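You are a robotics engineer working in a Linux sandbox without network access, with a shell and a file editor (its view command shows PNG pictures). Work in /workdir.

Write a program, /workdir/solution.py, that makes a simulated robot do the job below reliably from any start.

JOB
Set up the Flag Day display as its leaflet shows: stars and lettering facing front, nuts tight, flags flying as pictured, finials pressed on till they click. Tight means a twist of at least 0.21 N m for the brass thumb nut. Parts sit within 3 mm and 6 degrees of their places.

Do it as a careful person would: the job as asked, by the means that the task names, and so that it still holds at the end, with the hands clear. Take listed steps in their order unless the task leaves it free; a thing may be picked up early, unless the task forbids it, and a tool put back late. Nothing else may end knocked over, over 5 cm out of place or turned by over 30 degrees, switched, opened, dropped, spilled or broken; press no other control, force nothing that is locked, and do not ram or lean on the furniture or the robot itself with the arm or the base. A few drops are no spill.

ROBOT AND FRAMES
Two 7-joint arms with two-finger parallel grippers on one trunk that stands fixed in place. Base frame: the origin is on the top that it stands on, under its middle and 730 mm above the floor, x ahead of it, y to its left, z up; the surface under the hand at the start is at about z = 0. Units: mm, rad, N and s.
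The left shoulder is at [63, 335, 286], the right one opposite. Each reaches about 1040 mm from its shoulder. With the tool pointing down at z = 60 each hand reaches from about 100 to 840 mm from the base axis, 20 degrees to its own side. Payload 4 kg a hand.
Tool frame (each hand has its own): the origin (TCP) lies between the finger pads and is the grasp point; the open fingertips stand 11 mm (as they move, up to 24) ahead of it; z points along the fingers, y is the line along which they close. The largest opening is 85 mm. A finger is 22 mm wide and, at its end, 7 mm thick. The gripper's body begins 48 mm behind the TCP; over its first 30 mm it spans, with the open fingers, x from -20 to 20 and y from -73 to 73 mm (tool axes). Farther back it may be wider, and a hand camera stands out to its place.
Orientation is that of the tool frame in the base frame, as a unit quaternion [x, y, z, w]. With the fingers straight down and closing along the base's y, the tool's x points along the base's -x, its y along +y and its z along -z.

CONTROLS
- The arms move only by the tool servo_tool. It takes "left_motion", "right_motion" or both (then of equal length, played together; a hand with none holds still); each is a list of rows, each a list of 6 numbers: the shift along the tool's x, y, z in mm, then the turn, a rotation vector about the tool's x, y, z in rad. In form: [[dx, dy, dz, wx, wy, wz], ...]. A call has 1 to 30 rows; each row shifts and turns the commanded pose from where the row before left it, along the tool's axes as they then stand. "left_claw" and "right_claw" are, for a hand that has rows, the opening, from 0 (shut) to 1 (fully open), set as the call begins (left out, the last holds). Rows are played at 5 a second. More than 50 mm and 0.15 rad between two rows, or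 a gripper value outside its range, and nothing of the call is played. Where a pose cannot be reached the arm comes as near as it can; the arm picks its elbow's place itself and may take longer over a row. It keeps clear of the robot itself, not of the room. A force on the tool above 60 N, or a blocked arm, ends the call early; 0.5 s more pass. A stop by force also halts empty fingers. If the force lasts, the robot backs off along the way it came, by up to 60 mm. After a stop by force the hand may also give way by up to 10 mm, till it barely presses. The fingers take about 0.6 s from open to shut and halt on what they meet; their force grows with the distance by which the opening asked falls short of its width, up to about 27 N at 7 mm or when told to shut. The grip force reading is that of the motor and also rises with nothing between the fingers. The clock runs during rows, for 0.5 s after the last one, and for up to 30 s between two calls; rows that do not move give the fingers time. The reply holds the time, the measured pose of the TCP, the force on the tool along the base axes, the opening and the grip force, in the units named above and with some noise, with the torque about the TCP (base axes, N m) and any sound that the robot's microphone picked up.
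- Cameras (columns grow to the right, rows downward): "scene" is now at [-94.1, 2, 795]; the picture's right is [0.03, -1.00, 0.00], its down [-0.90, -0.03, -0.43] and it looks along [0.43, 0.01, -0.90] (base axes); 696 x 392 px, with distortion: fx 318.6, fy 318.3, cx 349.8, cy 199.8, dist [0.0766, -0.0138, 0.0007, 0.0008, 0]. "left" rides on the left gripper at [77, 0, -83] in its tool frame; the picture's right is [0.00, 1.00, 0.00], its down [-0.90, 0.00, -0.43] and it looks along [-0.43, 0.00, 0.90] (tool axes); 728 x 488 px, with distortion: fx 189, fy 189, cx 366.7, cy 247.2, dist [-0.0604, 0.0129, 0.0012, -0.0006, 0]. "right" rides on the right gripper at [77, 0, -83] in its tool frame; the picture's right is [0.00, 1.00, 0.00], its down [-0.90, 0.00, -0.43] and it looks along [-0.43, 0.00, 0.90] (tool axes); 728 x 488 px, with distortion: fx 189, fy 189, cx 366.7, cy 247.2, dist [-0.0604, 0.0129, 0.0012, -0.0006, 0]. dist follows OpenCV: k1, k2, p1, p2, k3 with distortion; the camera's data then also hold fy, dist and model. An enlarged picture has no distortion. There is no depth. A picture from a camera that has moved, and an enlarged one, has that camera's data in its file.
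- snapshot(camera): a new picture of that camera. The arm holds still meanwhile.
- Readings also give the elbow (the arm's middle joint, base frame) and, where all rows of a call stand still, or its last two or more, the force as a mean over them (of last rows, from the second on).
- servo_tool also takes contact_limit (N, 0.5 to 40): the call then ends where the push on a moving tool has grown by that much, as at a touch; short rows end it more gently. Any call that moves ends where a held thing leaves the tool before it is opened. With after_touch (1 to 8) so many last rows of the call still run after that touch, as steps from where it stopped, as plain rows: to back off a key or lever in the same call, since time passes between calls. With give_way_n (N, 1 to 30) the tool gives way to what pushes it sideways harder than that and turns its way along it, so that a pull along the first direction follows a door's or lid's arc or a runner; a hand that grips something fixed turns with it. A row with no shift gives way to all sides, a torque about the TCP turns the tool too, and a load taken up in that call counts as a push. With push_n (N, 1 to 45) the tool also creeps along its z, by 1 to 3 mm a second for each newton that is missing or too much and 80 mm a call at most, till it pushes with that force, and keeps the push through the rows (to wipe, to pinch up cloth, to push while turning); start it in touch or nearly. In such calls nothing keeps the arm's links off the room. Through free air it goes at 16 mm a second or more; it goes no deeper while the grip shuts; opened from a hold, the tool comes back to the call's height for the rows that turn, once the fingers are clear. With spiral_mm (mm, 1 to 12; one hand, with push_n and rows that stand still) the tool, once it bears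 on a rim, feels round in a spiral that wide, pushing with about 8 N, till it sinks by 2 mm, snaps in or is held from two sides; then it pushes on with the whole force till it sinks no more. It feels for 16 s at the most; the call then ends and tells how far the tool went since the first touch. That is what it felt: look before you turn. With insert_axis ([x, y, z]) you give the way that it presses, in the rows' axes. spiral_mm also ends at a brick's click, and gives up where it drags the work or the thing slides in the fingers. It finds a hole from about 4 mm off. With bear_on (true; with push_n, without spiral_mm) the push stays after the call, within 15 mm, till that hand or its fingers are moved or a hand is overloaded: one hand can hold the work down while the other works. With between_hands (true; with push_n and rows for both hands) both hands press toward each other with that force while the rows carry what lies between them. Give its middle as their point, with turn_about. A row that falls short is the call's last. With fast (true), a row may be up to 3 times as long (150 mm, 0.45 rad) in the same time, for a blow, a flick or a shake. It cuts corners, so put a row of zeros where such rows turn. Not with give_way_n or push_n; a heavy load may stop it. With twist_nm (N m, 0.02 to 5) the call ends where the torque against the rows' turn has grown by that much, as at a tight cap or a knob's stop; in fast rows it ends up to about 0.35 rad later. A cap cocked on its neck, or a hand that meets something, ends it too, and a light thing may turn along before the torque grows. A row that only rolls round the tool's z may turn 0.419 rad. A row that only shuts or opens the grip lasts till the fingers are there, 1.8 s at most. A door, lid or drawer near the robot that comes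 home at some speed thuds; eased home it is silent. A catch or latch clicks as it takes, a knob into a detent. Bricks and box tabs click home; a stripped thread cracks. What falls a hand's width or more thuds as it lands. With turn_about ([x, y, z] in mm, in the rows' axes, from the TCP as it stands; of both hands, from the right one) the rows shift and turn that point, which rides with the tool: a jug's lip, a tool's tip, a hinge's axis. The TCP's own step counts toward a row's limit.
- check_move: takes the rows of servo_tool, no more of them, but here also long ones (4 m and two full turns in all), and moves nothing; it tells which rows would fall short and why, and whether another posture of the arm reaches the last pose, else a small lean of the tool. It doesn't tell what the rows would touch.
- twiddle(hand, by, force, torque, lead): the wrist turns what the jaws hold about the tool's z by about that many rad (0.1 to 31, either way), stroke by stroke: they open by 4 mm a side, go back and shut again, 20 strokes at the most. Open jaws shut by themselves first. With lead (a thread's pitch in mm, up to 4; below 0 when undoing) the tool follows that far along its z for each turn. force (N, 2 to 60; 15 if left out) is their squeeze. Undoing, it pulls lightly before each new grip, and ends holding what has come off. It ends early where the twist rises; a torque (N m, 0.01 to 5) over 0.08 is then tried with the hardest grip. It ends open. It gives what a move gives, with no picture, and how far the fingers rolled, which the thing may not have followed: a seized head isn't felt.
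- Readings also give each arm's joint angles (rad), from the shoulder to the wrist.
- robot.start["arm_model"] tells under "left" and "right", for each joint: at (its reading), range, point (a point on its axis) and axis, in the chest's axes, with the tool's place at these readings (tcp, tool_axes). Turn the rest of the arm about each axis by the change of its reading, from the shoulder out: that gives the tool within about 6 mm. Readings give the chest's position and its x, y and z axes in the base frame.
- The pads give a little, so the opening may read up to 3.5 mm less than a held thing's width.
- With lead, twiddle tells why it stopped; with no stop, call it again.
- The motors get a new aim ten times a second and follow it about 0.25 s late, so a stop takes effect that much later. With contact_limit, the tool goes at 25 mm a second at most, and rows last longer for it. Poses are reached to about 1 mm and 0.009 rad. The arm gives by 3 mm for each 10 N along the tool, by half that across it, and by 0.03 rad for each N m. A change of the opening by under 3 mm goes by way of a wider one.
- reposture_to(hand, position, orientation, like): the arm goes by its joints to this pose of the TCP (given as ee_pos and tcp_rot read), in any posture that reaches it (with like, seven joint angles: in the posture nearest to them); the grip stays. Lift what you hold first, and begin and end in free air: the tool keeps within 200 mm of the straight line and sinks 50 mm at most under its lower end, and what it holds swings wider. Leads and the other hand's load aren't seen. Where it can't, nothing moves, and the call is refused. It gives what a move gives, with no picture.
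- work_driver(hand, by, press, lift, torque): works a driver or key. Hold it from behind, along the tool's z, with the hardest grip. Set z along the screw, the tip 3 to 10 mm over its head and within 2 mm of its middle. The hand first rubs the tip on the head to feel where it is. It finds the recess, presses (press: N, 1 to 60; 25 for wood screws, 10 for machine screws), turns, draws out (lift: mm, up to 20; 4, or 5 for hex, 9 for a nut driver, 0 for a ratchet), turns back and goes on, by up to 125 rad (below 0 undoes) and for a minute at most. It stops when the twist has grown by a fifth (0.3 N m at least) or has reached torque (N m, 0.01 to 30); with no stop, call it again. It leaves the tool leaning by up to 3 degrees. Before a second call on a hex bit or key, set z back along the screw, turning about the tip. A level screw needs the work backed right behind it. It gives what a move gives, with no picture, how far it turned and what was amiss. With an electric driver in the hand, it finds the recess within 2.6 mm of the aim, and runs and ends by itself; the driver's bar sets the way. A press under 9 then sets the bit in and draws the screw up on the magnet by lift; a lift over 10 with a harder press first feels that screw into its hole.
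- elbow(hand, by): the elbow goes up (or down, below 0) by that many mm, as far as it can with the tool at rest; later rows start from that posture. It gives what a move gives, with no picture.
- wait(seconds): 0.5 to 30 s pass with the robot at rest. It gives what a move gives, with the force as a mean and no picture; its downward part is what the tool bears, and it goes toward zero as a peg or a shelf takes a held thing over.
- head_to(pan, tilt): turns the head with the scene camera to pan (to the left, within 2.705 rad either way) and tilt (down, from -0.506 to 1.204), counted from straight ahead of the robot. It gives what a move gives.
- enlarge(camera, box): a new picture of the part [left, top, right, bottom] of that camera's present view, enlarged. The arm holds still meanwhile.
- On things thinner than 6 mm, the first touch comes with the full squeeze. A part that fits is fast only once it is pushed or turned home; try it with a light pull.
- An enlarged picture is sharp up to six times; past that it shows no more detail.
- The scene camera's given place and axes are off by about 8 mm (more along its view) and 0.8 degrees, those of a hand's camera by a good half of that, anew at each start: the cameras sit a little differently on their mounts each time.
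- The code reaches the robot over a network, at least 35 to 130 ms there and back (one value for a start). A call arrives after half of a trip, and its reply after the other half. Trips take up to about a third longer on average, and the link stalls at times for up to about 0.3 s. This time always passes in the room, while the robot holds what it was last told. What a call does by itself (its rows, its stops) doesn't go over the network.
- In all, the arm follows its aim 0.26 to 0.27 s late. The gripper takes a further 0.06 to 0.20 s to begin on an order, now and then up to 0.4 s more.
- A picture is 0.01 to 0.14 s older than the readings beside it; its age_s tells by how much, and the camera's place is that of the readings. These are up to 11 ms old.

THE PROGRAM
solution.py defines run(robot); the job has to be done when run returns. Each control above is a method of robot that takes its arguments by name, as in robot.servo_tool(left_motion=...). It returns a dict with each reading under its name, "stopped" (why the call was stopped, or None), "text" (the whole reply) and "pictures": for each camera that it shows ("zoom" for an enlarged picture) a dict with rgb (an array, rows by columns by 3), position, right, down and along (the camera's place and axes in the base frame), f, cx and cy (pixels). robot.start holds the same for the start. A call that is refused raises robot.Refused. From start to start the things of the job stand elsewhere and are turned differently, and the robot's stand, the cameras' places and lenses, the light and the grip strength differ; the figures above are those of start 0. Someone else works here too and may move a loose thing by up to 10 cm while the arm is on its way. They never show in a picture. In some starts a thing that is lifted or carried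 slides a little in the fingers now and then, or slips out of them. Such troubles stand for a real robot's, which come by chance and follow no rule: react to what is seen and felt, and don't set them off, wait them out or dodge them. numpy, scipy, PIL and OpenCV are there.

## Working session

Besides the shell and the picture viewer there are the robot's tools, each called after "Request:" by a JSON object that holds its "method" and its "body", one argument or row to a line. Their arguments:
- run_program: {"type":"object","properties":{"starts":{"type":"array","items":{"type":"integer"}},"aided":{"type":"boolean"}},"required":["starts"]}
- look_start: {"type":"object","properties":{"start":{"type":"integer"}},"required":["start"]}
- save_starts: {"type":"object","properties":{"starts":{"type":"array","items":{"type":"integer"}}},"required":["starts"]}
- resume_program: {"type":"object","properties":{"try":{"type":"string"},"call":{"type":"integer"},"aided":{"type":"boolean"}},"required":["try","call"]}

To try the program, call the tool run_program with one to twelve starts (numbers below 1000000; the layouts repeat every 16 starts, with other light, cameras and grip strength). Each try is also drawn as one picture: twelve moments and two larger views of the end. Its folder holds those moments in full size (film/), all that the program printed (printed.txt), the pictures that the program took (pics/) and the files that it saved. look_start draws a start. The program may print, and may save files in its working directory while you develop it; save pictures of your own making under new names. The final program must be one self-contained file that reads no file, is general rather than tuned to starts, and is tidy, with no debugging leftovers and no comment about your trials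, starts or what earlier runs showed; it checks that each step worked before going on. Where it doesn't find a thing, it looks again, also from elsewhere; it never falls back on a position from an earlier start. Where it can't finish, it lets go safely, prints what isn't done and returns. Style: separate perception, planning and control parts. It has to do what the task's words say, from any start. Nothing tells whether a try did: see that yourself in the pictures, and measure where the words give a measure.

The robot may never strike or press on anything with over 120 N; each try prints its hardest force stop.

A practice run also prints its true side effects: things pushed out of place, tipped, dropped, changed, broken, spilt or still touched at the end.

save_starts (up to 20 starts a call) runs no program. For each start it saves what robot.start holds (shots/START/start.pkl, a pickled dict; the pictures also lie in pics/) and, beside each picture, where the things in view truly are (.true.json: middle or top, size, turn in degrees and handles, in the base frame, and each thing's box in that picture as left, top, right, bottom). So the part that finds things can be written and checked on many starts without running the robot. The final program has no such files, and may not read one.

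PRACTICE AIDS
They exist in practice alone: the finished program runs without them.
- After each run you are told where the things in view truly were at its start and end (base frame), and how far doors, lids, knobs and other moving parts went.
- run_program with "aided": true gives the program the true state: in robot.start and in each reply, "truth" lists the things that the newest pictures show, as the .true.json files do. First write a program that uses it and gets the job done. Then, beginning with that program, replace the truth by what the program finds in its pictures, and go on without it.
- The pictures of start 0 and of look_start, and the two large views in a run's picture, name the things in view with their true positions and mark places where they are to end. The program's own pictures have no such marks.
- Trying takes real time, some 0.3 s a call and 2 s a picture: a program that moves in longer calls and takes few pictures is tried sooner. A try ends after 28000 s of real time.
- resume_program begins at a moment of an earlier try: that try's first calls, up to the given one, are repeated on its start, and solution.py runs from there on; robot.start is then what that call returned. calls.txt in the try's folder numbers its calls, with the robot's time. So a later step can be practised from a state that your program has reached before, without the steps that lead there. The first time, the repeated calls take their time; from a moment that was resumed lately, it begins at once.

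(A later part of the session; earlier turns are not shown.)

```bash
cd /workdir; sed -n 1,330p src/c_planning.py
```

```text
# ======================================================================================
# Planning
# ======================================================================================

class Setback(Exception):
    """An attempt went wrong in a way that another attempt may mend."""


class Refusal(Setback):
    """The robot refused a call, and did not move."""


class BadGrip(Setback):
    """The part cannot be seated unless it is set down and taken anew."""


class DeadEnd(Exception):
    """The job cannot be finished."""


@dataclass(eq=False)
class Thing:
    shape: Shape
    pose: np.ndarray
    certainty: float = 0.0      # the score of the best picture of it
    outline: Shape = None       # what shows of it, if that is less than its shape
    face_known: bool = True     # whether it is known which side is its front

    def way_out(self):
        """The shift that frees it: along its own z if it stands in or on something, else off the table."""
        return 40 * self.pose[:3, 2] if upright(self.pose) and self.pose[2, 3] > 2 else 14 * Z

    def middle(self):
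        return carry(self.pose, self.shape.middle)

    def overlaps(self, other):
        """Whether the two are one thing, seen twice."""
        return self is other or self.shape.colour == other.shape.colour and np.linalg.norm(self.middle() - other.middle()) < 13

    def boxes(self):
        return [box.moved(self.pose) for box in self.shape.boxes]


def boxes_of(things):
    return [box for thing in things for box in thing.boxes()]


class Arm:
    """One arm's kinematics. Postures come in arrays, one row of seven joint angles each."""
    LOWEST = np.array([-2.8, -1.2, -2.8, 0.3, -2.6, 0.2, -2.9])
    HIGHEST = np.array([2.8, 2.0, 2.8, 2.47, 2.6, 1.98, 2.9])
    SWIVELS = (0.0, -0.6, 0.6, -1.2, 1.2)

    def __init__(self, side, model, chest):
        self.side, self.zero = side, np.array(model["at"])
        self.points = carry(chest, model["point"])
        self.axes = unit(np.array(model["axis"]) @ chest[:3, :3].T)
        self.tool = chest @ from_axes(model["tcp"], model["tool_axes"])
        self.spin = np.sign(self.axes[0, 2])
        # Out of the other arm's way: the left arm turns aside, the right one, which has the wall beside it, stands up.
        self.parked = np.array([0.7 * self.spin, -0.25, 0, 1.5, 0, 1.89, 0] if side == "left" else [0, -0.45, 0, 0.75, 0, 1.3, 0])

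    def forward(self, postures):
        """The tool's poses, and the points and directions of the joints' axes."""
        motion = np.tile(np.eye(4), (len(postures), 1, 1))
        points, axes = [], []
        for point, axis, angle in zip(self.points, self.axes, (postures - self.zero).T):
            points.append(motion[:, :3, :3] @ point + motion[:, :3, 3])
            axes.append(motion[:, :3, :3] @ axis)
            step = np.tile(np.eye(4), (len(postures), 1, 1))
            step[:, :3, :3] = Rotation.from_rotvec(angle[:, None] * axis).as_matrix()
            step[:, :3, 3] = point - step[:, :3, :3] @ point
            motion = motion @ step
        return motion @ self.tool, np.stack(points, axis=1), np.stack(axes, axis=1)

    def solve(self, tools, swivel):
        """Postures that reach the poses with the third joint at swivel, and their strain (infinite if out of reach)."""
        wrists = tools[:, :3, 3] - WRIST_BACK * tools[:, :3, 2] - self.points[1]
        postures = np.tile([0.0, 0.4, 0.0, 1.6, 0.0, 1.1, 0.0], (len(tools), 1))
        postures[:, 0], postures[:, 2] = self.spin * np.arctan2(wrists[:, 1], wrists[:, 0]), swivel
        free, open_ = [0, 1, 3, 4, 5], np.arange(len(tools))
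        for _ in range(18):
            now, points, axes = self.forward(postures[open_])
            goal, pointing = tools[open_], now[:, None, :3, 2]
            miss = np.c_[(goal[:, :3, 3] - now[:, :3, 3]) / 300, goal[:, :3, 2] - now[:, :3, 2]]
            slopes = np.concatenate([np.cross(axes, now[:, None, :3, 3] - points) / 300, np.cross(axes, pointing)], axis=2)[:, free]
            step = np.linalg.solve(slopes @ slopes.transpose(0, 2, 1) + 2e-3 * np.eye(5), slopes @ miss[:, :, None])[:, :, 0]
            postures[np.ix_(open_, free)] += step / np.maximum(1, np.abs(step).max(axis=1, keepdims=True) / 0.5)
            open_ = open_[np.abs(miss).max(axis=1) > 3e-3]
            if not len(open_):
                break
        now, _, axes = self.forward(postures)
        x_now, x_goal = now[:, :3, 0], tools[:, :3, 0]
        postures[:, 6] = np.arctan2((np.cross(x_now, x_goal) * axes[:, 6]).sum(axis=1), (x_now * x_goal).sum(axis=1))
        slack = np.minimum(postures - self.LOWEST, self.HIGHEST - postures)
        strain = 0.4 * (np.clip(1 - slack / 0.3, 0, 1) ** 2).sum(axis=1) + 0.15 * np.abs(swivel)
        strain[(slack < 0).any(axis=1)] = np.inf
        strain[open_] = np.inf
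        return postures, strain

    def joints(self, postures):
        """Shoulder, elbow, wrist and flange."""
        tools, points, _ = self.forward(postures)
        return points[:, 1], points[:, 3], points[:, 5], tools[:, :3, 3] - 175 * tools[:, :3, 2]

    def link_balls(self, postures):
        shoulder, elbow, wrist, flange = self.joints(postures)
        links = ((shoulder, elbow, 7), (elbow, wrist, 6), (wrist, flange, 3))
        centres = [start + share * (end - start) for start, end, count in links for share in np.arange(1, count + 1) / count]
        return np.stack(centres[2:], axis=1), np.array([50] * 4 + [62] + [46] * 5 + [54] + [42] * 3, float)

    def boxes(self, posture):
        shoulder, elbow, wrist, flange = (point[0] for point in self.joints(posture[None]))
        tool = self.forward(posture[None])[0][0]
        return [Box.along(shoulder * (1, 1, 0), shoulder, 55), Box.along(shoulder, elbow, 58), Box.along(elbow, wrist, 52),
                Box.along(wrist, flange, 48), Box.spanning((-58, 104), (-73, 73), (-190, 24)).moved(tool)]

    def guarded_boxes(self):
        """The parked arm's boxes, with the distance at which the robot stops a hand that rises beside its shoulder."""
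        column, *others = self.boxes(self.parked)
        return [replace(column, half=column.half + 22), *others]


def crowding(centres, radii, margins, boxes):
    """For each row of balls, how far they intrude on their margins around the boxes; infinite where they would touch."""
    cost, middles = np.zeros(len(centres)), centres.mean(axis=1)
    nearby = (np.linalg.norm(centres - middles[:, None], axis=2) + radii + margins).max(axis=1)
    for box in boxes:
        rows = np.flatnonzero((box.gaps(middles) < nearby) & np.isfinite(cost))
        gaps = box.gaps(centres[rows]) - radii
        cost[rows] += np.where(gaps.min(axis=1) < 0.3, np.inf, np.maximum(1 - (gaps / margins).min(axis=1), 0) ** 2)
    return cost


def hand_crowding(tools, bulk, boxes, extra=0.0):
    """The crowding of balls that ride with the tool: those near the fingertips need the least margin."""
    margins = np.clip(4 + 0.1 * (20 - bulk[:, 2]), 4, 30) + extra
    return crowding(carry_each(tools, bulk[:, :3]), bulk[:, 3], margins, boxes)


def arm_crowding(arm, postures, boxes):
    centres, radii = arm.link_balls(postures)
    return crowding(centres, radii, np.full(len(radii), 45.0), boxes)


def rate(arm, strokes, bulk, boxes):
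    """The cost of each stroke (a few tool poses that are passed in one posture), and the posture for its last pose."""
    count, length = strokes.shape[:2]
    cost = hand_crowding(strokes.reshape(-1, 4, 4), bulk, boxes).reshape(count, length).max(axis=1)
    best, chosen = np.full(count, np.inf), np.zeros((count, 7))
    for swivel in Arm.SWIVELS:
        rows = np.flatnonzero(np.isfinite(cost) & (best > 0.15 * abs(swivel) + 0.05))
        if len(rows):
            postures, strain = arm.solve(strokes[rows].reshape(-1, 4, 4), swivel)
            valid = np.isfinite(strain)
            strain[valid] += arm_crowding(arm, postures[valid], boxes)
            strain, postures = strain.reshape(-1, length).max(axis=1), postures.reshape(-1, length, 7)
            strain[np.ptp(postures, axis=1).max(axis=1) > 1.5] = np.inf
            better = strain < best[rows]
            best[rows[better]], chosen[rows[better]] = strain[better], postures[better, -1]
    return cost + best, chosen


# ---- Grips ----

@dataclass(eq=False)
class Grip:
    tool: np.ndarray        # the tool's pose in the part's frame
    cost: float


def grip_at(height, aside, azimuth, tilt, width, cost=0.0):
    """A grip with the fingertips at that height of the part and that far aside, across the closing line.
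    It is turned by azimuth about the part's z, and tilted about the closing line."""
    tool = turn(azimuth * DEG * Z) @ shift(aside, 0, height) @ TOOL_DOWN @ turn(tilt * DEG * Y) @ shift(z=-fingertip(width))
    return Grip(tool, cost + 0.25 * (tilt / 30) ** 2)


def corner_drop(tilt):
    """How far below the middle of a tilted fingertip its corner lies."""
    return 9.0 * abs(np.sin(tilt * DEG))


def plinth_grips():
    return [grip_at(2 + corner_drop(tilt), x, azimuth, tilt, 58, (x / 80) ** 2)
            for x, azimuth, tilt in product((-75, -60, -40, -20, 0, 20, 40, 60, 75), (0, 180), (-30, -15, 0, 15, 30))]


def arch_grips():
    return [grip_at(z, x, azimuth, tilt, 54, (x / 50) ** 2 + (z - 22) / 60)
            for x, z, azimuth, tilt in product((-25, 0, 25), (22, 36), (0, 180), (-40, -25, -12, 0, 12, 25, 40))]


def nut_grips():
    return [grip_at(3, 0, 0, 0, 28)]


def plaque_grips():
    return [grip_at(z, x, azimuth, tilt, 6, (x / 60) ** 2 + (z - 22) / 40)
            for x, z, azimuth, tilt in product((-38, -30, 30, 38), (26, 30, 34), (0, 180), range(-40, 41, 10))]


def flag_grips(shape):
    """At the top of the staff: with the fingers on both sides of the banner, or turned above it.
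    The banner never points at the camera, since it would hide the staff."""
    top, tilts = STAFF_LENGTH[shape.colour], range(-22, 45, 11)
    astride = [grip_at(top - depth, 0, 0, tilt, 8, 0.02 * (24 - depth)) for depth, tilt in product((24, 17, 11), tilts)]
    azimuths = [angle for angle in range(0, 360, 30 if shape.colour == "red" else 90) if angle % 180]
    above = [grip_at(top - 13 + corner_drop(tilt), aside, azimuth, tilt, 8, 0.15 + 0.02 * abs(aside) + 0.1 * bool(azimuth % 90))
             for aside, azimuth, tilt in product((-4, 0, 4), azimuths, tilts) if aside * np.tan(tilt * DEG) < 2]
    return astride + above


def fallen_flag_grips(flag):
    """From above, on the bare staff; best near its middle, and with the fingertips' corners well past it if there is room."""
    top, grips = flag.shape.height, []
    down, highest = np.arctan2(-flag.pose[2, 1], -flag.pose[2, 0]) / DEG, top - BANNER_DROP - BANNER_HEIGHT - 22
    for tilt, depth in product((-35, -45, -55, -70, -89, -115, -130, -145, 60, 75, 89, 105, 120), (5.2, 9.0)):
        aside = depth - 9 * abs(np.cos(tilt * DEG))
        heights = list(np.linspace(10, highest, 5)) + [top - 13 + min(aside * abs(np.tan(tilt * DEG)), 10)] * (abs(tilt) < 90)
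        grips += [Grip(grip_at(height, -np.sign(tilt) * aside, down + 180 * (tilt > 0), tilt, 8).tool,
                       1.0 - depth / 10 + abs(tilt + 55) / 300 + abs(height - highest) / 100) for height in heights]
    return grips


def finial_grips():
    """A tilt above zero would bring the camera over the finial, which then hides the staff from it."""
    return [grip_at(z + corner_drop(tilt), x, 0, tilt, 16, 0.03 * abs(x) + 0.03 * (z - 3))
            for x, z, tilt in product((-6, -3, 0, 3, 6), (3, 9), (-45, -30, -15, 0))]


def turning_grips(width, spots):
    """Grips from all around, for turning a part over. spots are poses in it, with y the closing line, that the pads should cover."""
    return [Grip(spot @ turn(tilt * DEG * Y) @ shift(aside, 0, depth - fingertip(width)), 0.3 * (5 - min(depth, 11 - abs(aside))) + 0.01 * abs(aside))
            for spot, tilt, depth, aside in product(spots, range(0, 360, 45), (1.5, 3, 5), range(-9, 10, 3))]


TURNING = {NUT: (28, [shift(z=8.6)]), FINIAL: (16, [shift(z=19)]),
           PLAQUE: (PLAQUE_HEIGHT, [shift(x, 0, PLAQUE_HEIGHT / 2) @ turn(sense * 90 * DEG * X) for x, sense in product((-20, 20), (-1, 1))])}


def likes_of(shape, pose):
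    """The poses in which a thing of that shape looks and works the same."""
    count = {FINIAL: 24, NUT: 12, PLINTH: 2}.get(shape, 1)
    angles = np.linspace(0, 2 * np.pi, count, endpoint=False)
    return np.array([pose @ turn(angle * Z) for angle in angles])


@dataclass(eq=False)
class Reach:
    """A way to get at a part: its pose (one of its likes) and the posture in which the hand hovers over it."""
    part: np.ndarray
    hover: np.ndarray
    posture: np.ndarray
    cost: float


def best_reaches(arm, grips, parts, way, sight, bulk, boxes):
    """For each grip the best of the part's poses. way(tool) is the shift from there to where the hand hovers, and
    sight holds points that its camera should then see."""
    tools = [part @ grip for grip in grips for part in parts]
    strokes = np.array([[frame(share * way(tool)) @ tool for share in (0.0, 0.3, 1.0)] for tool in tools])
    cost, postures = rate(arm, strokes, bulk, boxes)
    eyes = carry_each(strokes[:, -1], np.array([CAMERA_AT]))[:, 0]
    cost += 0.03 * np.abs(postures[:, 6]) + 0.6 * np.any([box.hides(point, eyes) for box, point in product(boxes, sight)], axis=0)
    rows = np.arange(len(grips)) * len(parts) + cost.reshape(len(grips), -1).argmin(axis=1)
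    return [Reach(parts[row % len(parts)], strokes[row, -1], postures[row], cost[row]) for row in rows]


def best_viewpoint(arm, target, span, bulk, boxes, azimuth=None, across=None, side=None, asides=(0.0,)):
    """A pose, with its posture and cost, from which the hand's camera sees the target from about that far.
    azimuth is the preferred turn of the hand; across is the normal of a plane that is not to be seen edge-on;
    side is the direction from which it is best seen at a slant;
    asides tells how far to the side of the picture the target may be, in spans."""
    options = list(product(np.arange(12) * 30 * DEG, (0, -20 * DEG, 20 * DEG, -40 * DEG, 40 * DEG), (1.0, 0.8), asides))
    tools = np.array([frame(target) @ turn(yaw * Z) @ TOOL_DOWN @ turn(tilt * Y) @ shift(-55, aside * share * span, 83 - share * span)
                      for yaw, tilt, share, aside in options])
    yaw, tilt, share, _ = np.transpose(options)
    eyes = carry_each(tools, np.array([CAMERA_AT]))[:, 0]
    rows = np.arange(len(tools)) if across is None else np.flatnonzero(np.abs(unit(eyes - target) @ across) > 0.55)
    cost, postures = rate(arm, tools[rows, None], bulk + (0, 0, 0, 12), boxes)
    cost += (tilt ** 2 + 1 - share)[rows] + (0.1 * np.abs(postures[:, 6]) if azimuth is None else 1 - np.cos(yaw[rows] - azimuth))
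    if across is not None:
        cost += 0.3 * (eyes[rows, 0] > target[0])
    if side is not None:
        cost += 4 * np.abs(unit(eyes[rows] - target) @ side - 0.6)
    best = cost.argmin()
    return tools[rows[best]], postures[best], cost[best]


# ---- Routes ----

def near_upper_arm(arm, postures, tools, bulk):
    """Infinite for the postures in which something that rides with the tool comes near the arm's own upper link."""
    shoulder, elbow = (point[:, None] for point in arm.joints(postures)[:2])
    centres, link = carry_each(tools, bulk[:, :3]) - shoulder, elbow - shoulder
    shares = np.clip((centres * link).sum(axis=2) / (link * link).sum(axis=2), 0, 1)
    gaps = np.linalg.norm(centres - shares[..., None] * link, axis=2) - bulk[:, 3]
    return np.where(gaps.min(axis=1) < 75, np.inf, 0.0)


def swing_costs(arm, starts, ends, bulk, boxes, samples=32):
    """The cost of going by the joints from each start posture to its end posture."""
    postures = np.linspace(starts, ends, samples, axis=1).reshape(-1, 7)
    tools = arm.forward(postures)[0]
    cost = 2 * hand_crowding(tools, bulk + (0, 0, 0, 5), boxes, extra=22.0) + arm_crowding(arm, postures, boxes)
    cost += near_upper_arm(arm, postures, tools, bulk)
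    cost, places = cost.reshape(-1, samples), tools[:, :3, 3].reshape(-1, samples, 3)
    lean = np.arccos(np.clip(-tools[:, 2, 2], -1, 1)).reshape(-1, samples)
    line = np.linspace(places[:, 0], places[:, -1], samples, axis=1)
    astray = (places[:, :, 2].min(axis=1) < line[:, :, 2].min(axis=1) - 40) | (np.linalg.norm(places - line, axis=2).max(axis=1) > 170)
    return np.where(astray, np.inf, cost.max(axis=1) + cost.mean(axis=1) + 0.5 * np.maximum(lean - 0.8, 0).max(axis=1))


def exits(arm, tool, posture, bulk, boxes):
    """Postures out in the open that straight moves from the tool's pose lead to, and the cost of each move."""
    slants = [unit(np.array([np.cos(a), np.sin(a), 0.5])) for a in np.arange(8) * 45 * DEG]
    ways, lengths = np.array([Z, -tool[:3, 2]] + slants), np.arange(0, 301, 10.0)
    tools = np.array([frame(length * way) @ tool for way in ways for length in lengths])
    postures, strain = arm.solve(tools, posture[2])
    cost = hand_crowding(tools, bulk, boxes) + arm_crowding(arm, postures, boxes)
    cost[~np.isfinite(strain) | (np.abs(postures - posture).max(axis=1) > 1.5)] = np.inf
    cost, postures = cost.reshape(len(ways), -1), postures.reshape(len(ways), -1, 7)
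    cost[:, 0], postures[:, 0] = 0.0, posture
    cost = np.maximum.accumulate(cost, axis=1) + lengths / 1000
    stops = [0, 3, 6, 10, 14, 19, 24, 30]
    others, toll = postures[1:, stops[1:]].reshape(-1, 7), cost[1:, stops[1:]].ravel() + 0.15
    best = np.argsort(toll + swing_costs(arm, others, others, bulk, boxes, samples=1))[:3]
```

```bash
cd /workdir; sed -n 330,640p src/c_planning.py
```

```text
    best = np.argsort(toll + swing_costs(arm, others, others, bulk, boxes, samples=1))[:3]
    postures, cost = np.vstack([postures[0, stops], others[best]]), np.append(cost[0, stops], toll[best])
    return postures[np.isfinite(cost)], cost[np.isfinite(cost)]


def eased(boxes, arm, tool, posture, bulk):
    """The boxes, shrunk where the arm or its hand already reaches into them, so that there is a way out."""
    centres, radii = arm.link_balls(posture[None])
    centres, radii = np.vstack([centres[0], carry(tool, bulk[:, :3])]), np.append(radii, bulk[:, 3])
    gaps = [(box.gaps(centres) - radii).min() for box in boxes]
    return [box if gap > 0.5 else replace(box, half=box.half + gap - 8) for box, gap in zip(boxes, gaps)]


def plan_route(arm, start, start_posture, goal, goal_posture, bulk, boxes):
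    """Straight out, across by the joints (if that is better, by way of a further posture) and straight in.
    Returns the postures between these legs."""
    def table(starts, ends):
        pairs = np.array(list(product(starts, ends)))
        return swing_costs(arm, pairs[:, 0], pairs[:, 1], bulk, boxes).reshape(len(starts), len(ends))

    boxes = eased(boxes, arm, start, start_posture, bulk)
    outs, out_cost = exits(arm, start, start_posture, bulk, boxes)
    ins, in_cost = exits(arm, goal, goal_posture, bulk, boxes)
    direct = out_cost[:, None] + table(outs, ins) + in_cost
    i, j = np.unravel_index(direct.argmin(), direct.shape)
    best, route = direct[i, j], [outs[i], ins[j]]
    if best > 0.9:
        random = np.random.default_rng(0)
        vias = outs[-1] + random.uniform(size=(400, 1)) * (ins[-1] - outs[-1]) + (0, -0.2, 0, 0, 0, 0, 0)
        vias += random.normal(size=vias.shape) * (0.25, 0.25, 0, 0.3, 0.2, 0.2, 0.8)
        vias = np.clip(vias, Arm.LOWEST + 0.2, Arm.HIGHEST - 0.2)
        vias = vias[swing_costs(arm, vias, vias, bulk, boxes, samples=1) < 0.2][:30]
        if len(vias):
            first, second = out_cost[:, None] + table(outs, vias), in_cost[:, None] + table(ins, vias)
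            total = first.min(axis=0) + second.min(axis=0) + 0.3
            k = total.argmin()
            if total[k] < best:
                best, route = total[k], [outs[first[:, k].argmin()], vias[k], ins[second[:, k].argmin()]]
    if not np.isfinite(best):
        raise Setback(f"no clear route for the {arm.side} arm")
    return np.array(route)


# ---- The steps of the leaflet ----

HOVER = 55.0        # how high over a loose part the hand stops to look
STRAIGHT = np.array([1.75, 2.75, 3.25, 4.0, 5.0]) * DEG      # how far a banner may be turned, from one last look to the next


@dataclass(eq=False)
class Step:
    name: str
    shape: Shape
    base: "Step"            # the step of the part that this one goes on
    seat: np.ndarray        # where the part ends, in the frame of that part
    entry: float = 0.0      # how far it slides along its z to get there
    grips: list = None
    width: float = 0.0      # of the part between the fingers
    play: float = 12.0      # by how much more the fingers open around it
    thing: Thing = None     # the part, once it is in place
    retaken: bool = False   # whether the part has sat askew once and been taken out again

    def goal(self):
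        return self.base.thing.pose @ self.seat if self.base else self.seat

    def way_out(self):
        """The direction from which the part comes to its seat."""
        return self.goal()[:3, 2] if self.entry > 1 else Z

    def towards(self, home):
        """The step that only stands the part in that pose."""
        return replace(self, base=None, seat=home, entry=np.linalg.norm(Thing(self.shape, home).way_out()) - 14)

    def twist(self):
        """By how much a flag is turned about its staff, out of the plane of the display."""
        local = inverse(self.base.thing.pose) @ self.thing.pose
        wanted = unit(np.cross(Y, local[:3, 2])) * np.sign(self.seat[0, 0])
        return np.arctan2(np.cross(wanted, local[:3, 0]) @ local[:3, 2], wanted @ local[:3, 0])


def banner_set(colour, lean):
    """The inner banners are set a little towards the back, so that a finger fits between each and the next staff."""
    return 0.0 if colour == "red" else 2 * DEG * (-1 if lean < 0 else 1)


def leaflet_steps():
    """The foot's step, and the others in the leaflet's order; the steps of one list may be taken in any order."""
    ear_top = FOOT_TOP + PLINTH_HEIGHT + EAR_HEIGHT
    foot = Step("foot", FOOT, None, None)
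    plinth = Step("plinth", PLINTH, foot, shift(0, STUD_Y, FOOT_TOP), STUD_TOP - FOOT_TOP, plinth_grips(), 58)
    arch = Step("arch", ARCH, foot, shift(0, STUD_Y, ear_top - EAR_HEIGHT), STUD_TOP - ear_top + EAR_HEIGHT, arch_grips(), 54)
    nuts = [Step(f"{side} nut", NUT, foot, shift(x, STUD_Y, ear_top), STUD_TOP - ear_top, nut_grips(), 28)
            for side, x in (("left", -STUD_X), ("right", STUD_X))]
    plaque = Step("plaque", PLAQUE, foot, shift(0, SLOT_Y, FOOT_TOP - SLOT_DEPTH), SLOT_DEPTH, plaque_grips(), 6)
    flags = [Step(f"{'' if lean == 0 else 'right ' if lean > 0 else 'left '}{colour} flag", FLAGS[colour], arch,
                  socket_mouth(lean, y) @ shift(z=-SOCKET_DEPTH) @ turn(banner_set(colour, lean) * Z), SOCKET_DEPTH,
                  flag_grips(FLAGS[colour]), 8, 14) for colour, lean, y in SOCKETS]
    finials = [Step(f"finial of the {flag.name}", FINIAL, flag, finial_seat(flag.shape.colour), FINIAL_SOCKET, finial_grips(), 16)
               for flag in reversed(flags)]
    return foot, [[plinth], [arch], nuts, [plaque], flags[:1], flags[1:3], flags[3:], finials]


class Room:
    """What is known of the table: the foot, the loose and the mounted parts, and what else is in the way."""

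    def __init__(self, columns, right_limit):
        self.foot, self.leaflets, self.loose, self.mounted = None, [], [], []
        self.columns = columns              # the boxes of the arms' feet
        self.stands = {}                    # the poses of the rack and of the plaque's holder
        self.right_limit = right_limit      # the arms keep to the left of this y, for the wall's sake

    def things(self):
        return ([self.foot] if self.foot else []) + self.leaflets + self.loose + self.mounted

    def boxes(self, without=None):
        far = (-2000, 2000)
        boxes = TRUNK + self.columns + self.stand_boxes() + [Box.spanning(far, far, (-500, -2)), Box.spanning(far, (-2000, self.right_limit), far)]
        if self.foot is None:
            return boxes + [Box.spanning((120, 900), far, (0, 200)), Box.spanning((610, 900), far, (0, 270))]
        wall = min(leaflet.pose[0, 3] for leaflet in self.leaflets) + LEAFLET_TO_WALL
        boxes += [Box.spanning((wall, 2000), far, far), Box.spanning((60, 900), (self.foot.pose[1, 3] + 520, 2000), (0, 80))]
        return boxes + boxes_of(thing for thing in self.things() if not (without and without.overlaps(thing)))

    def screens(self):
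        """The boxes of the tall things, which may hide a loose part."""
        return boxes_of(self.mounted + [thing for thing in self.loose if thing.shape in FLAGS.values() and upright(thing.pose)])

    def known(self, shape):
        """The loose things of that shape, the surest first."""
        return sorted((thing for thing in self.loose if thing.shape is shape), key=lambda thing: -thing.certainty)

    @staticmethod
    def missing(shape, things):
        """Whether the kit has more parts of that shape than these things hold."""
        return sum(thing.shape is shape for thing in things) < KIT[shape]

    def stand_boxes(self):
        return [box.moved(pose) for box, pose in self.stands.items()]

    def free_spots(self):
        """A few spots on the table with room around them, that both hands can get at."""
        spots = np.array(list(product(range(200, 500, 50), range(-250, 251, 50), [0])), float)
        room = np.min([box.gaps(spots + 90 * Z) for box in self.boxes()] + [box.gaps(spots) for box in boxes_of(self.things())], axis=0)
        return spots[np.argsort(np.abs(spots[:, 1]) / 20 - room)[:4]]

    def flag_homes(self, flag):
        """Poses in the rack, or just over the table with the same side up, in which a fallen flag keeps clear of all else."""
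        def clear(pose, boxes):
            return min(box.gaps(carry(pose, flag.shape.balls[:, :3])).min() for box in boxes) > 20

        others, yaws = boxes_of(thing for thing in self.things() if thing is not flag), np.arange(8) * 45 * DEG
        rest = shift(z=5) @ max(flag.shape.falls, key=lambda fall: fall[2, :3] @ flag.pose[2, :3])
        stood = [self.stands[RACK] @ rack_slot(*place) for place in product(range(len(RACK_ORDER)), yaws)]
        laid = [on_table(x, y, yaw) @ rest for (x, y, _), yaw in product(self.free_spots(), yaws)]
        return [pose for pose in stood if clear(pose, others)] + [pose for pose in laid if clear(pose, others + self.stand_boxes())]

    def detours(self, step, thing):
        """Steps that only set the thing, which is for that step, down elsewhere or turned."""
        shape = step.shape
        if shape in FLAGS.values():
            return [step.towards(home) for home in self.flag_homes(thing)]
        if shape in TURNING:
            step = replace(step, width=TURNING[shape][0], grips=turning_grips(*TURNING[shape]))
        rests = {PLAQUE: PLAQUE.falls[:2], NUT: [LEVEL, NUT.falls[0]]}.get(shape, [LEVEL])
        rests += [rest for rest in shape.falls[shape is NUT:] if rest[2, :3] @ thing.pose[2, :3] > 0.9]
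        return [step.towards(on_table(x, y, yaw) @ rest) for (x, y, _), rest in product(self.free_spots(), rests)
                for yaw in np.arange(0, shape.period + 1e-3 if abs(rest[2, 2]) > 0.9 and shape in TURNING else 6, np.pi / 2)]

    def move_foot(self, pose):
        """Takes a new measure of the foot; what is mounted on it goes along."""
        motion = pose @ inverse(self.foot.pose)
        for thing in [self.foot] + self.mounted:
            thing.pose = motion @ thing.pose


@dataclass(eq=False)
class Plan:
    arm: Arm
    step: Step
    thing: Thing
    grip: Grip
    pick: Reach
    cost: float


def pick_reaches(arm, step, grips, thing, boxes):
    """Parts that stand in something are approached along their own z, the others along the fingers."""
    def way(tool):
        return HOVER * (unit(thing.way_out()) if np.linalg.norm(thing.way_out()) > 20 else -tool[:3, 2])

    top = carry(thing.pose, [step.shape.height * Z])
    return best_reaches(arm, grips, likes_of(step.shape, thing.pose), way, top, hand_balls(step.width + step.play), boxes)


def seat_reaches(arm, step, grips, boxes, likes=None, leeway=0.0):
    """The part hovers over the mouth of its seat, where the hand's camera should see its lower end.
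    leeway is how much nearer than usual the hand may come to things."""
    way = (step.entry + 20) * step.way_out()
    likes = likes_of(step.shape, step.goal()) if likes is None else likes
    lower_end = step.goal()[:3, 3] + way + np.outer(np.linspace(0, 0.3, 4), step.shape.height * unit(way))
    return best_reaches(arm, grips, likes, lambda tool: way, lower_end, hand_balls(step.width) - (0, 0, 0, leeway), boxes)


def plan_hover(arm, step, grip, boxes, tried=None):
    """How to hold the part over its seat; if that can be done, turned well away from the pose that was tried."""
    reach = seat_reaches(arm, step, [grip], boxes, leeway=2.0)[0]
    others = [] if tried is None else [like for like in likes_of(step.shape, step.goal()) if abs(like[:3, 0] @ tried[:3, 0]) < 0.7]
    if others and (other := seat_reaches(arm, step, [grip], boxes, others, 2.0)[0]).cost < reach.cost + 0.7:
        return other
    if not np.isfinite(reach.cost):
        raise Setback(f"the {step.name} cannot be seated as it is held")
    return reach


class HoleSearch:
    """Where to try next for a hole that should lie at (0, 0), given where it was not."""

    def __init__(self):
        self.spots = np.array(list(product(np.arange(-5, 5.01, 0.2), repeat=2)))
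        far = np.linalg.norm(self.spots, axis=1)
        self.belief, self.errors = (1 + (far / 1.2) ** 2) ** -2.5, []
        self.aim = np.zeros(2)

    def missed_at(self, spot):
        self.belief *= 1 - 0.9 * np.exp(-(np.linalg.norm(self.spots - spot, axis=1) / 0.8) ** 4)
        self.errors.append(spot - self.aim)
        side = int(np.sqrt(len(self.spots)))
        best = self.spots[cv2.GaussianBlur(self.belief.reshape(side, side), (0, 0), 2.5).argmax()]
        self.aim = best - np.clip(np.sum(self.errors, axis=0) / (len(self.errors) + 1), -1.5, 1.5)


def plan_all(arms, tolls, steps, things, room):
    """The best plan for each of the steps, which take the same kind of part, with each of the things; and their costs.
    tolls tells for each arm what it costs to bring it into play."""
    shape, grips = steps[0].shape, steps[0].grips
    if shape in FLAGS.values():
        fallen = {tuple(thing.pose[2, :2].round(2)): thing for thing in things if not upright(thing.pose)}
        grips = grips + [grip for flag in fallen.values() for grip in fallen_flag_grips(flag)]
    plans, least = {}, np.full((len(steps), len(things)), np.inf)
    for arm, other in zip(arms, reversed(arms)):
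        parked, guarded = other.boxes(other.parked), other.guarded_boxes()
        picks = [pick_reaches(arm, steps[0], [grip.tool for grip in grips], thing, room.boxes(without=thing) + guarded) for thing in things]
        to_pick = np.array([[tolls[arm.side] + grip.cost + pick.cost for grip, pick in zip(grips, row)] for row in picks])
        usable = np.flatnonzero(np.isfinite(to_pick).any(axis=0))
        for i, step in enumerate(steps if len(usable) else []):
            costs = to_pick[:, usable] + [seat.cost for seat in seat_reaches(arm, step, [grips[k].tool for k in usable], room.boxes() + parked)]
            for j in np.flatnonzero(costs.min(axis=1) < least[i]):
                best, least[i, j] = usable[costs[j].argmin()], costs[j].min()
                plans[i, j] = Plan(arm, step, things[j], grips[best], picks[j][best], least[i, j])
    return plans, least


def plan_stage(arms, tolls, steps, things, room):
    """Shares out the things among the steps, and plans the first of these steps; None if none can be taken."""
    plans, costs = plan_all(arms, tolls, steps, things, room)
    chosen = [plans[pair] for pair in zip(*linear_sum_assignment(np.minimum(costs, 100))) if pair in plans]
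    return min(chosen, key=lambda plan: tolls[plan.arm.side], default=None)


def plan_detour(arms, tolls, step, thing, room):
    """Plans the first of the moves that bring the thing to where it can be seated from; None if there are none."""
    moves = room.detours(step, thing)
    stops = [Thing(step.shape, move.seat) for move in moves]
    if not moves:
        return None
    to_go = plan_all(arms, tolls, [step], stops, room)[1][0]
    plans, costs = plan_all(arms, tolls, moves, [thing], room)
    if plans and (costs[:, 0] + to_go).min() > 3.5:
        between = plan_all(arms, tolls, moves, stops, room)[1]
        for _ in range(2):
            to_go = np.minimum(to_go, (1.5 + between + to_go[:, None]).min(axis=0))
    total = costs[:, 0] + to_go
    return plans[total.argmin(), 0] if np.isfinite(total.min()) else None


def plan_regrip(arms, tolls, step, room):
    """Plans to take hold of a mounted finial, by its bulb."""
    grips = [grip_at(14, 0, 0, tilt, step.width) for tilt in range(-45, 46, 15)]
    plans = []
    for arm, other in zip(arms, reversed(arms)):
        boxes = room.boxes(without=step.thing) + other.boxes(other.parked)
        picks = pick_reaches(arm, step, [grip.tool for grip in grips], step.thing, boxes)
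        plans += [Plan(arm, step, step.thing, grip, pick, grip.cost + pick.cost + tolls[arm.side]) for grip, pick in zip(grips, picks)]
    best = min(plans, key=lambda plan: plan.cost)
    if not np.isfinite(best.cost):
        raise Setback(f"no way to take hold of the {step.name}")
    return best


def free_roll(arm, posture, bulk, boxes):
    """How far the hand can roll back (below zero) and forth about its z from that posture.
    The elbow swivels along with a roll, to the side that spares the last joint."""
    ends = []
    for sense in (-1, 1):
        rolls = sense * np.arange(0, max(2.7 + sense * posture[6], 0.1), 0.1)
        tools = arm.forward(posture[None])[0][0] @ np.array([turn(roll * Z) for roll in rolls])
        one, other = (arm.solve(tools, posture[2] + side * 0.5 * rolls)[0] for side in (-1, 1))
        postures = np.where(np.abs(one[:, 6:]) < np.abs(other[:, 6:]), one, other)
        blocked = np.flatnonzero((hand_crowding(tools, bulk, boxes) > 0.35) | (arm_crowding(arm, postures, boxes) > 0.6))
        ends.append(rolls[max(blocked[0] - 1, 0)] if len(blocked) else rolls[-1])
    return ends


def carried_bulk(shape, in_hand, opening):
    held = shape.balls.copy()
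    held[:, :3] = carry(in_hand, held[:, :3])
    return np.vstack([hand_balls(opening), held])
```

```bash
cd /workdir; for s in 166 169 170; do ls runs/056_start$s; wc -l runs/056_start$s/calls.txt; ls runs/056_start$s/pics | wc -l; done; cat dev/tail.py; cat dev/build.sh; head -c 600 runs/056_start170/calls.txt
```

```text
calls.txt
film
film.png
pics
printed.txt
solution.py
418 runs/056_start166/calls.txt
194
calls.txt
film
film.png
pics
printed.txt
solution.py
807 runs/056_start169/calls.txt
382
calls.txt
film
film.png
pics
printed.txt
solution.py
360 runs/056_start170/calls.txt
126


# ---------------- development only ----------------
import warnings as _w; _w.filterwarnings('ignore', message='Gimbal')
import os as _os, pickle as _pickle, time as _time, traceback as _tb, sys as _sys
_LOG = open('log.txt', 'w', buffering=1); _N = [0, 0]; _T0 = _time.time()
def _f(a):
    if isinstance(a, Fit): return 'fit[sup %.2f/%.2f n %d v %s mr %s sd %s]' % (a.support, a.weakest, a.count, np.round(a.values[:3], 2), np.round(a.values[3:6] * 1e3, 1), np.round(a.spread[:3], 2))
    if isinstance(a, np.ndarray) and a.shape == (4, 4): return '<%.2f %.2f %.2f | %.2f %.2f %.2f>' % (*a[:3, 3], *(Rotation.from_matrix(a[:3, :3]).as_euler('xyz') / DEG))
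    if isinstance(a, np.ndarray): return str(np.round(a, 2).tolist())
    if isinstance(a, (float, np.floating)): return '%.2f' % a
    return str(a)
def trace(*a, show=None):
    tag = ''
    if show:
        v, shape, pose = show; im = v.rgb.copy()
        pts, n, h = visible_edges(shape, inverse(v.pose) @ pose, v)
        for u, hh in zip(v.project(carry(pose, pts)), h): cv2.circle(im, (int(u[0] * 16), int(u[1] * 16)), 12, (255, 255, 0) if hh else (0, 255, 0), -1, cv2.LINE_AA, 4)
        _N[1] += 1; tag = ' @o%03d' % _N[1]; cv2.imwrite('o%03d.jpg' % _N[1], im[:, :, ::-1], [1, 90])
    _LOG.write('* ' + ' '.join(_f(x) for x in a) + tag + '\n')
def true_state(job, step):
    t = job.link.readings.get('truth'); key = step.shape.name.split()[0]
    if t:
        for x in (t['things'] if isinstance(t, dict) else t):
            if key in x['name'] and ('flag' in x['name']) == ('flag' in step.shape.name or key == 'plaque') and np.linalg.norm(np.array(x['centre']) - step.goal()[:3, 3]) < 140: _LOG.write('  truth %s\n' % {k: v for k, v in x.items() if k != 'box'})
_SHAPES = {s.name: s for s in [FOOT, PLINTH, ARCH, NUT, FINIAL, LEAFLET, PLAQUE, *FLAGS.values()]}
_SHAPES['in holder'] = PLAQUE_IN_HOLDER; _JOB = []
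_init = Job.__init__
def _init2(self, robot): _init(self, robot); _JOB[:] = [self]
Job.__init__ = _init2
def _name(s): return s and next(k for k, v in _SHAPES.items() if v is s)
def _state(job):
    P = job.place; steps = [job.foot] + [s for st in job.stages for s in st]; T = P.room.things()
    ix = lambda t: T.index(t) if t in T else None
    return dict(things=[(t.shape.name, t.pose, t.certainty, _name(t.outline)) for t in T], steps={s.name: ix(s.thing) for s in steps},
                room={k: [ix(t) for t in getattr(P.room, k)] for k in ('leaflets', 'loose', 'mounted')},
                stands={'rack' if b is RACK else 'holder': p for b, p in P.room.stands.items()}, searches=P.searches, limit=P.room.right_limit, hand=P.hand.side, wood=P.head.camera.wood,
                hands={s: (h.stated_mount, h.mount, h.calibrated, h.camera.wood, h.load and h.load.name, h.in_hand, h.aim) for s, h in P.hands.items()},
                readings={k: v for k, v in P.link.readings.items() if k != 'pictures'}, start=P.link.robot.first, last=job.last_spot,
                source=job.handling and job.handling.source and job.handling.source.pose)
def checkpoint(place, step=None, **extra):
    _pickle.dump((_state(_JOB[0]), step and step.name, extra), open('state_%d.pkl' % _N[0], 'wb')); _LOG.write('# checkpoint %d\n' % _N[0])
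def _restore(robot, path):
    S, stepname, extra = _pickle.load(open(path, 'rb')); now = robot.start; robot.start = robot.first = S['start']
    job = Job(robot); P = job.place; P.link.readings.update(S['readings']); P.link.readings.update({k: v for k, v in now.items() if k != 'pictures'})
    T = [Thing(_SHAPES[t[0]], t[1], t[2], _SHAPES.get(t[3]) if len(t) > 3 else None) for t in S['things']]; P.room.foot = T[0]
    for k, v in S['room'].items(): setattr(P.room, k, [T[i] for i in v])
    steps = {s.name: s for s in [job.foot] + [s for st in job.stages for s in st]}
    for n, i in S['steps'].items(): steps[n].thing = None if i is None else T[i]
    if isinstance(S['stands'], dict): P.room.stands = {RACK if k == 'rack' else HOLDER: p for k, p in S['stands'].items()}; P.searches = S['searches']
    else: P.room.stands = {k: p @ inverse(k.pose) for p, h in S['stands'][2:] for k in (RACK, HOLDER) if np.allclose(h, k.half)}
    P.room.right_limit = S['limit']; P.hand = P.hands[S['hand']]; P.head.camera.wood = S['wood']; job.last_spot = S.get('last')
    for s, (sm, m, c, w, l, ih, aim) in S['hands'].items():
        h = P.hands[s]; h.aim = aim; h.stated_mount, h.mount, h.calibrated, h.camera.wood, h.load, h.in_hand = sm, m, c, w, l and _SHAPES[l], ih
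    if stepname:
        H = job.handling = Handling(P, steps[stepname]); H.like = extra.get('like'); H.way_out = H.goal()[:3, 2]
        if S.get('source') is not None: H.source = Thing(H.shape, S['source'])
    return job
def _short(l):
    for a, b in (('np.float64', ''), (" hand): the force on the tool changed by as much as was asked; the commanded pose now lies on the row's line, as far along as the tool got", ') TOUCH'), ('stopped=stopped in ', ''), ("'camera': ", ''), ("'contact_limit'", 'lim'), ("'right_claw'", 'claw'), ("'left_claw'", 'claw'), (', ', ' '), ('[0.0 0.0 0.0]', '0')): l = l.replace(a, b)
    return l
class _Spy:
    def __init__(s, r): s.r, s.start, s.first, s.Refused = r, r.start, r.start, r.Refused
    def __getattr__(s, name):
        def call(**k):
            side = k.get('hand') or ('left' if 'left_motion' in k else 'right'); rows = k.get(side + '_motion')
            a = {x: (round(y, 2) if isinstance(y, float) else y) for x, y in k.items() if 'motion' not in x and x not in ('position', 'orientation', 'like', 'hand')}
            try: r = getattr(s.r, name)(**k)
            except s.Refused as e: _LOG.write('REFUSED %s %s from %s to %s at %s %s\n' % (name, side, _f(_JOB[0].place.hands[side].posture), _f(np.array(k.get('like', 0))), _f(np.array(k.get('position', 0))), e)); raise
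            _N[0] += 1; line = '%d %s %s' % (_N[0], name[:5], a or '')
            if rows: line += ' %dr%s' % (len(rows), _f(np.sum(rows, axis=0)[:3]))
            if side + '_ee_pos' in r and name not in ('head_to',):
                line += ' %s t%.0f p%s F%s w%s g%.0f' % (side[0], r['clock'], r[side + '_ee_pos'], r[side + '_force'], r[side + '_gripper_width'], r[side + '_grasp_force'])
                if 'like' in k: line += ' dq%.2f' % np.abs(np.array(k['like']) - r[side + '_joint angles']).max()
                known = tuple(x + ':' for x in r)
                line += ' ' + ' | '.join(l for l in r['text'].split('\n') if l.strip() and not l.startswith(known))
                line += ''.join(' %s=%s' % (x, r[x]) for x in r if r[x] is not None and 'joints allow' not in x and not x.startswith('stopped in') and x not in ('text', 'pictures', 'clock', 'truth') and not x.startswith(('left_', 'right_', 'chest', 'head ')))
            _LOG.write(_short(line) + '\n'); return r
        return call
_look = Hand.look
def _keep(self, *a, **k):
    v = _look(self, *a, **k)
    _pickle.dump(dict(png=cv2.imencode('.png', v.rgb)[1], pose=v.pose, f=v.f, centre=v.centre, wood=v.wood, tool=v.tool, opening=self.opening, in_hand=self.in_hand,
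                      screens=[(type(b).__name__, b.pose, b.half) for b in v.screens]), open('v%d.pkl' % _N[0], 'wb')); return v
Hand.look = _keep
_fetch = Handling.fetch; DROP = {}
def _fetch_and_drop(self, plan):
    _fetch(self, plan)
    if 'truth' in self.place.link.robot.first and self.step.name in DROP:
        up, tip = DROP.pop(self.step.name); h = self.hand; trace('TEST DROP', up, tip)
        h.glide(shift(z=up) @ h.aim @ turn(tip * Y)); h.play([STILL] * 2, self.step.width + 6); h.squeeze()
    if 'truth' in self.place.link.robot.first and self.step.name in SHIFT:
        dx, dy, a = SHIFT.pop(self.step.name); trace('TEST SHIFT', self.room.foot.pose); self.room.move_foot(shift(dx, dy) @ self.room.foot.pose @ turn(a * Z))
SHIFT = {}; DROPS = {}
Handling.fetch = _fetch_and_drop
_run = run
def run(robot):
    spy = _Spy(robot)
    t = robot.start.get('truth')
    for x in ((t['things'] if isinstance(t, dict) else t) if t else []):
        for k, v in DROPS.items():
            if 'foot' in x['name'] and np.linalg.norm(np.array(x['centre'][:2]) - k) < 4: DROP.update(v)
    try:
        if RESUME:
            _N[0] = int(RESUME.split('_')[-1][:-4]); experiment(_restore(spy, RESUME))
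        else: _run(spy)
    except Exception: _LOG.write(_tb.format_exc()); print(_tb.format_exc()[-600:])
    _LOG.write('END real %.0f s\n' % (_time.time() - _T0))
def experiment(job):
    if job.handling: H = job.handling; H.measure_grip(); H.insert(); H.let_go(); H.inspect(); job.handling = None
    job.do_all()
RESUME = None
#!/bin/bash
# build.sh [state.pkl [experiment.py]]
cd /workdir; cat src/[a-e]_*.py dev/tail.py > solution.py
[ -n "$1" ] && echo "RESUME = '/workdir/runs/$1'" >> solution.py
[ -n "$2" ] && cat dev/$2 >> solution.py
python3 -m py_compile solution.py && echo built
1 1.3 s servo_tool
2 9.0 s reposture_to
3 10.4 s servo_tool
4 12.3 s reposture_to
5 20.8 s reposture_to
6 22.0 s head_to
7 22.1 s snapshot
8 30.6 s reposture_to
9 32.4 s servo_tool
10 32.4 s snapshot
11 32.5 s enlarge
12 37.6 s reposture_to
13 37.6 s enlarge
14 39.6 s reposture_to
15 39.7 s enlarge
16 45.3 s reposture_to
17 45.3 s enlarge
18 50.2 s reposture_to
19 54.3 s reposture_to
20 55.8 s servo_tool
21 55.9 s snapshot
22 56.0 s enlarge
23 61.5 s reposture_to
24 61.6 s enlarge
25 63.5 s reposture_to
26 63.6 s enlarge
27 68.6 s reposture_to
28 68.7 s enlarge
29 76.8 s reposture_to
30 76.8 s
```

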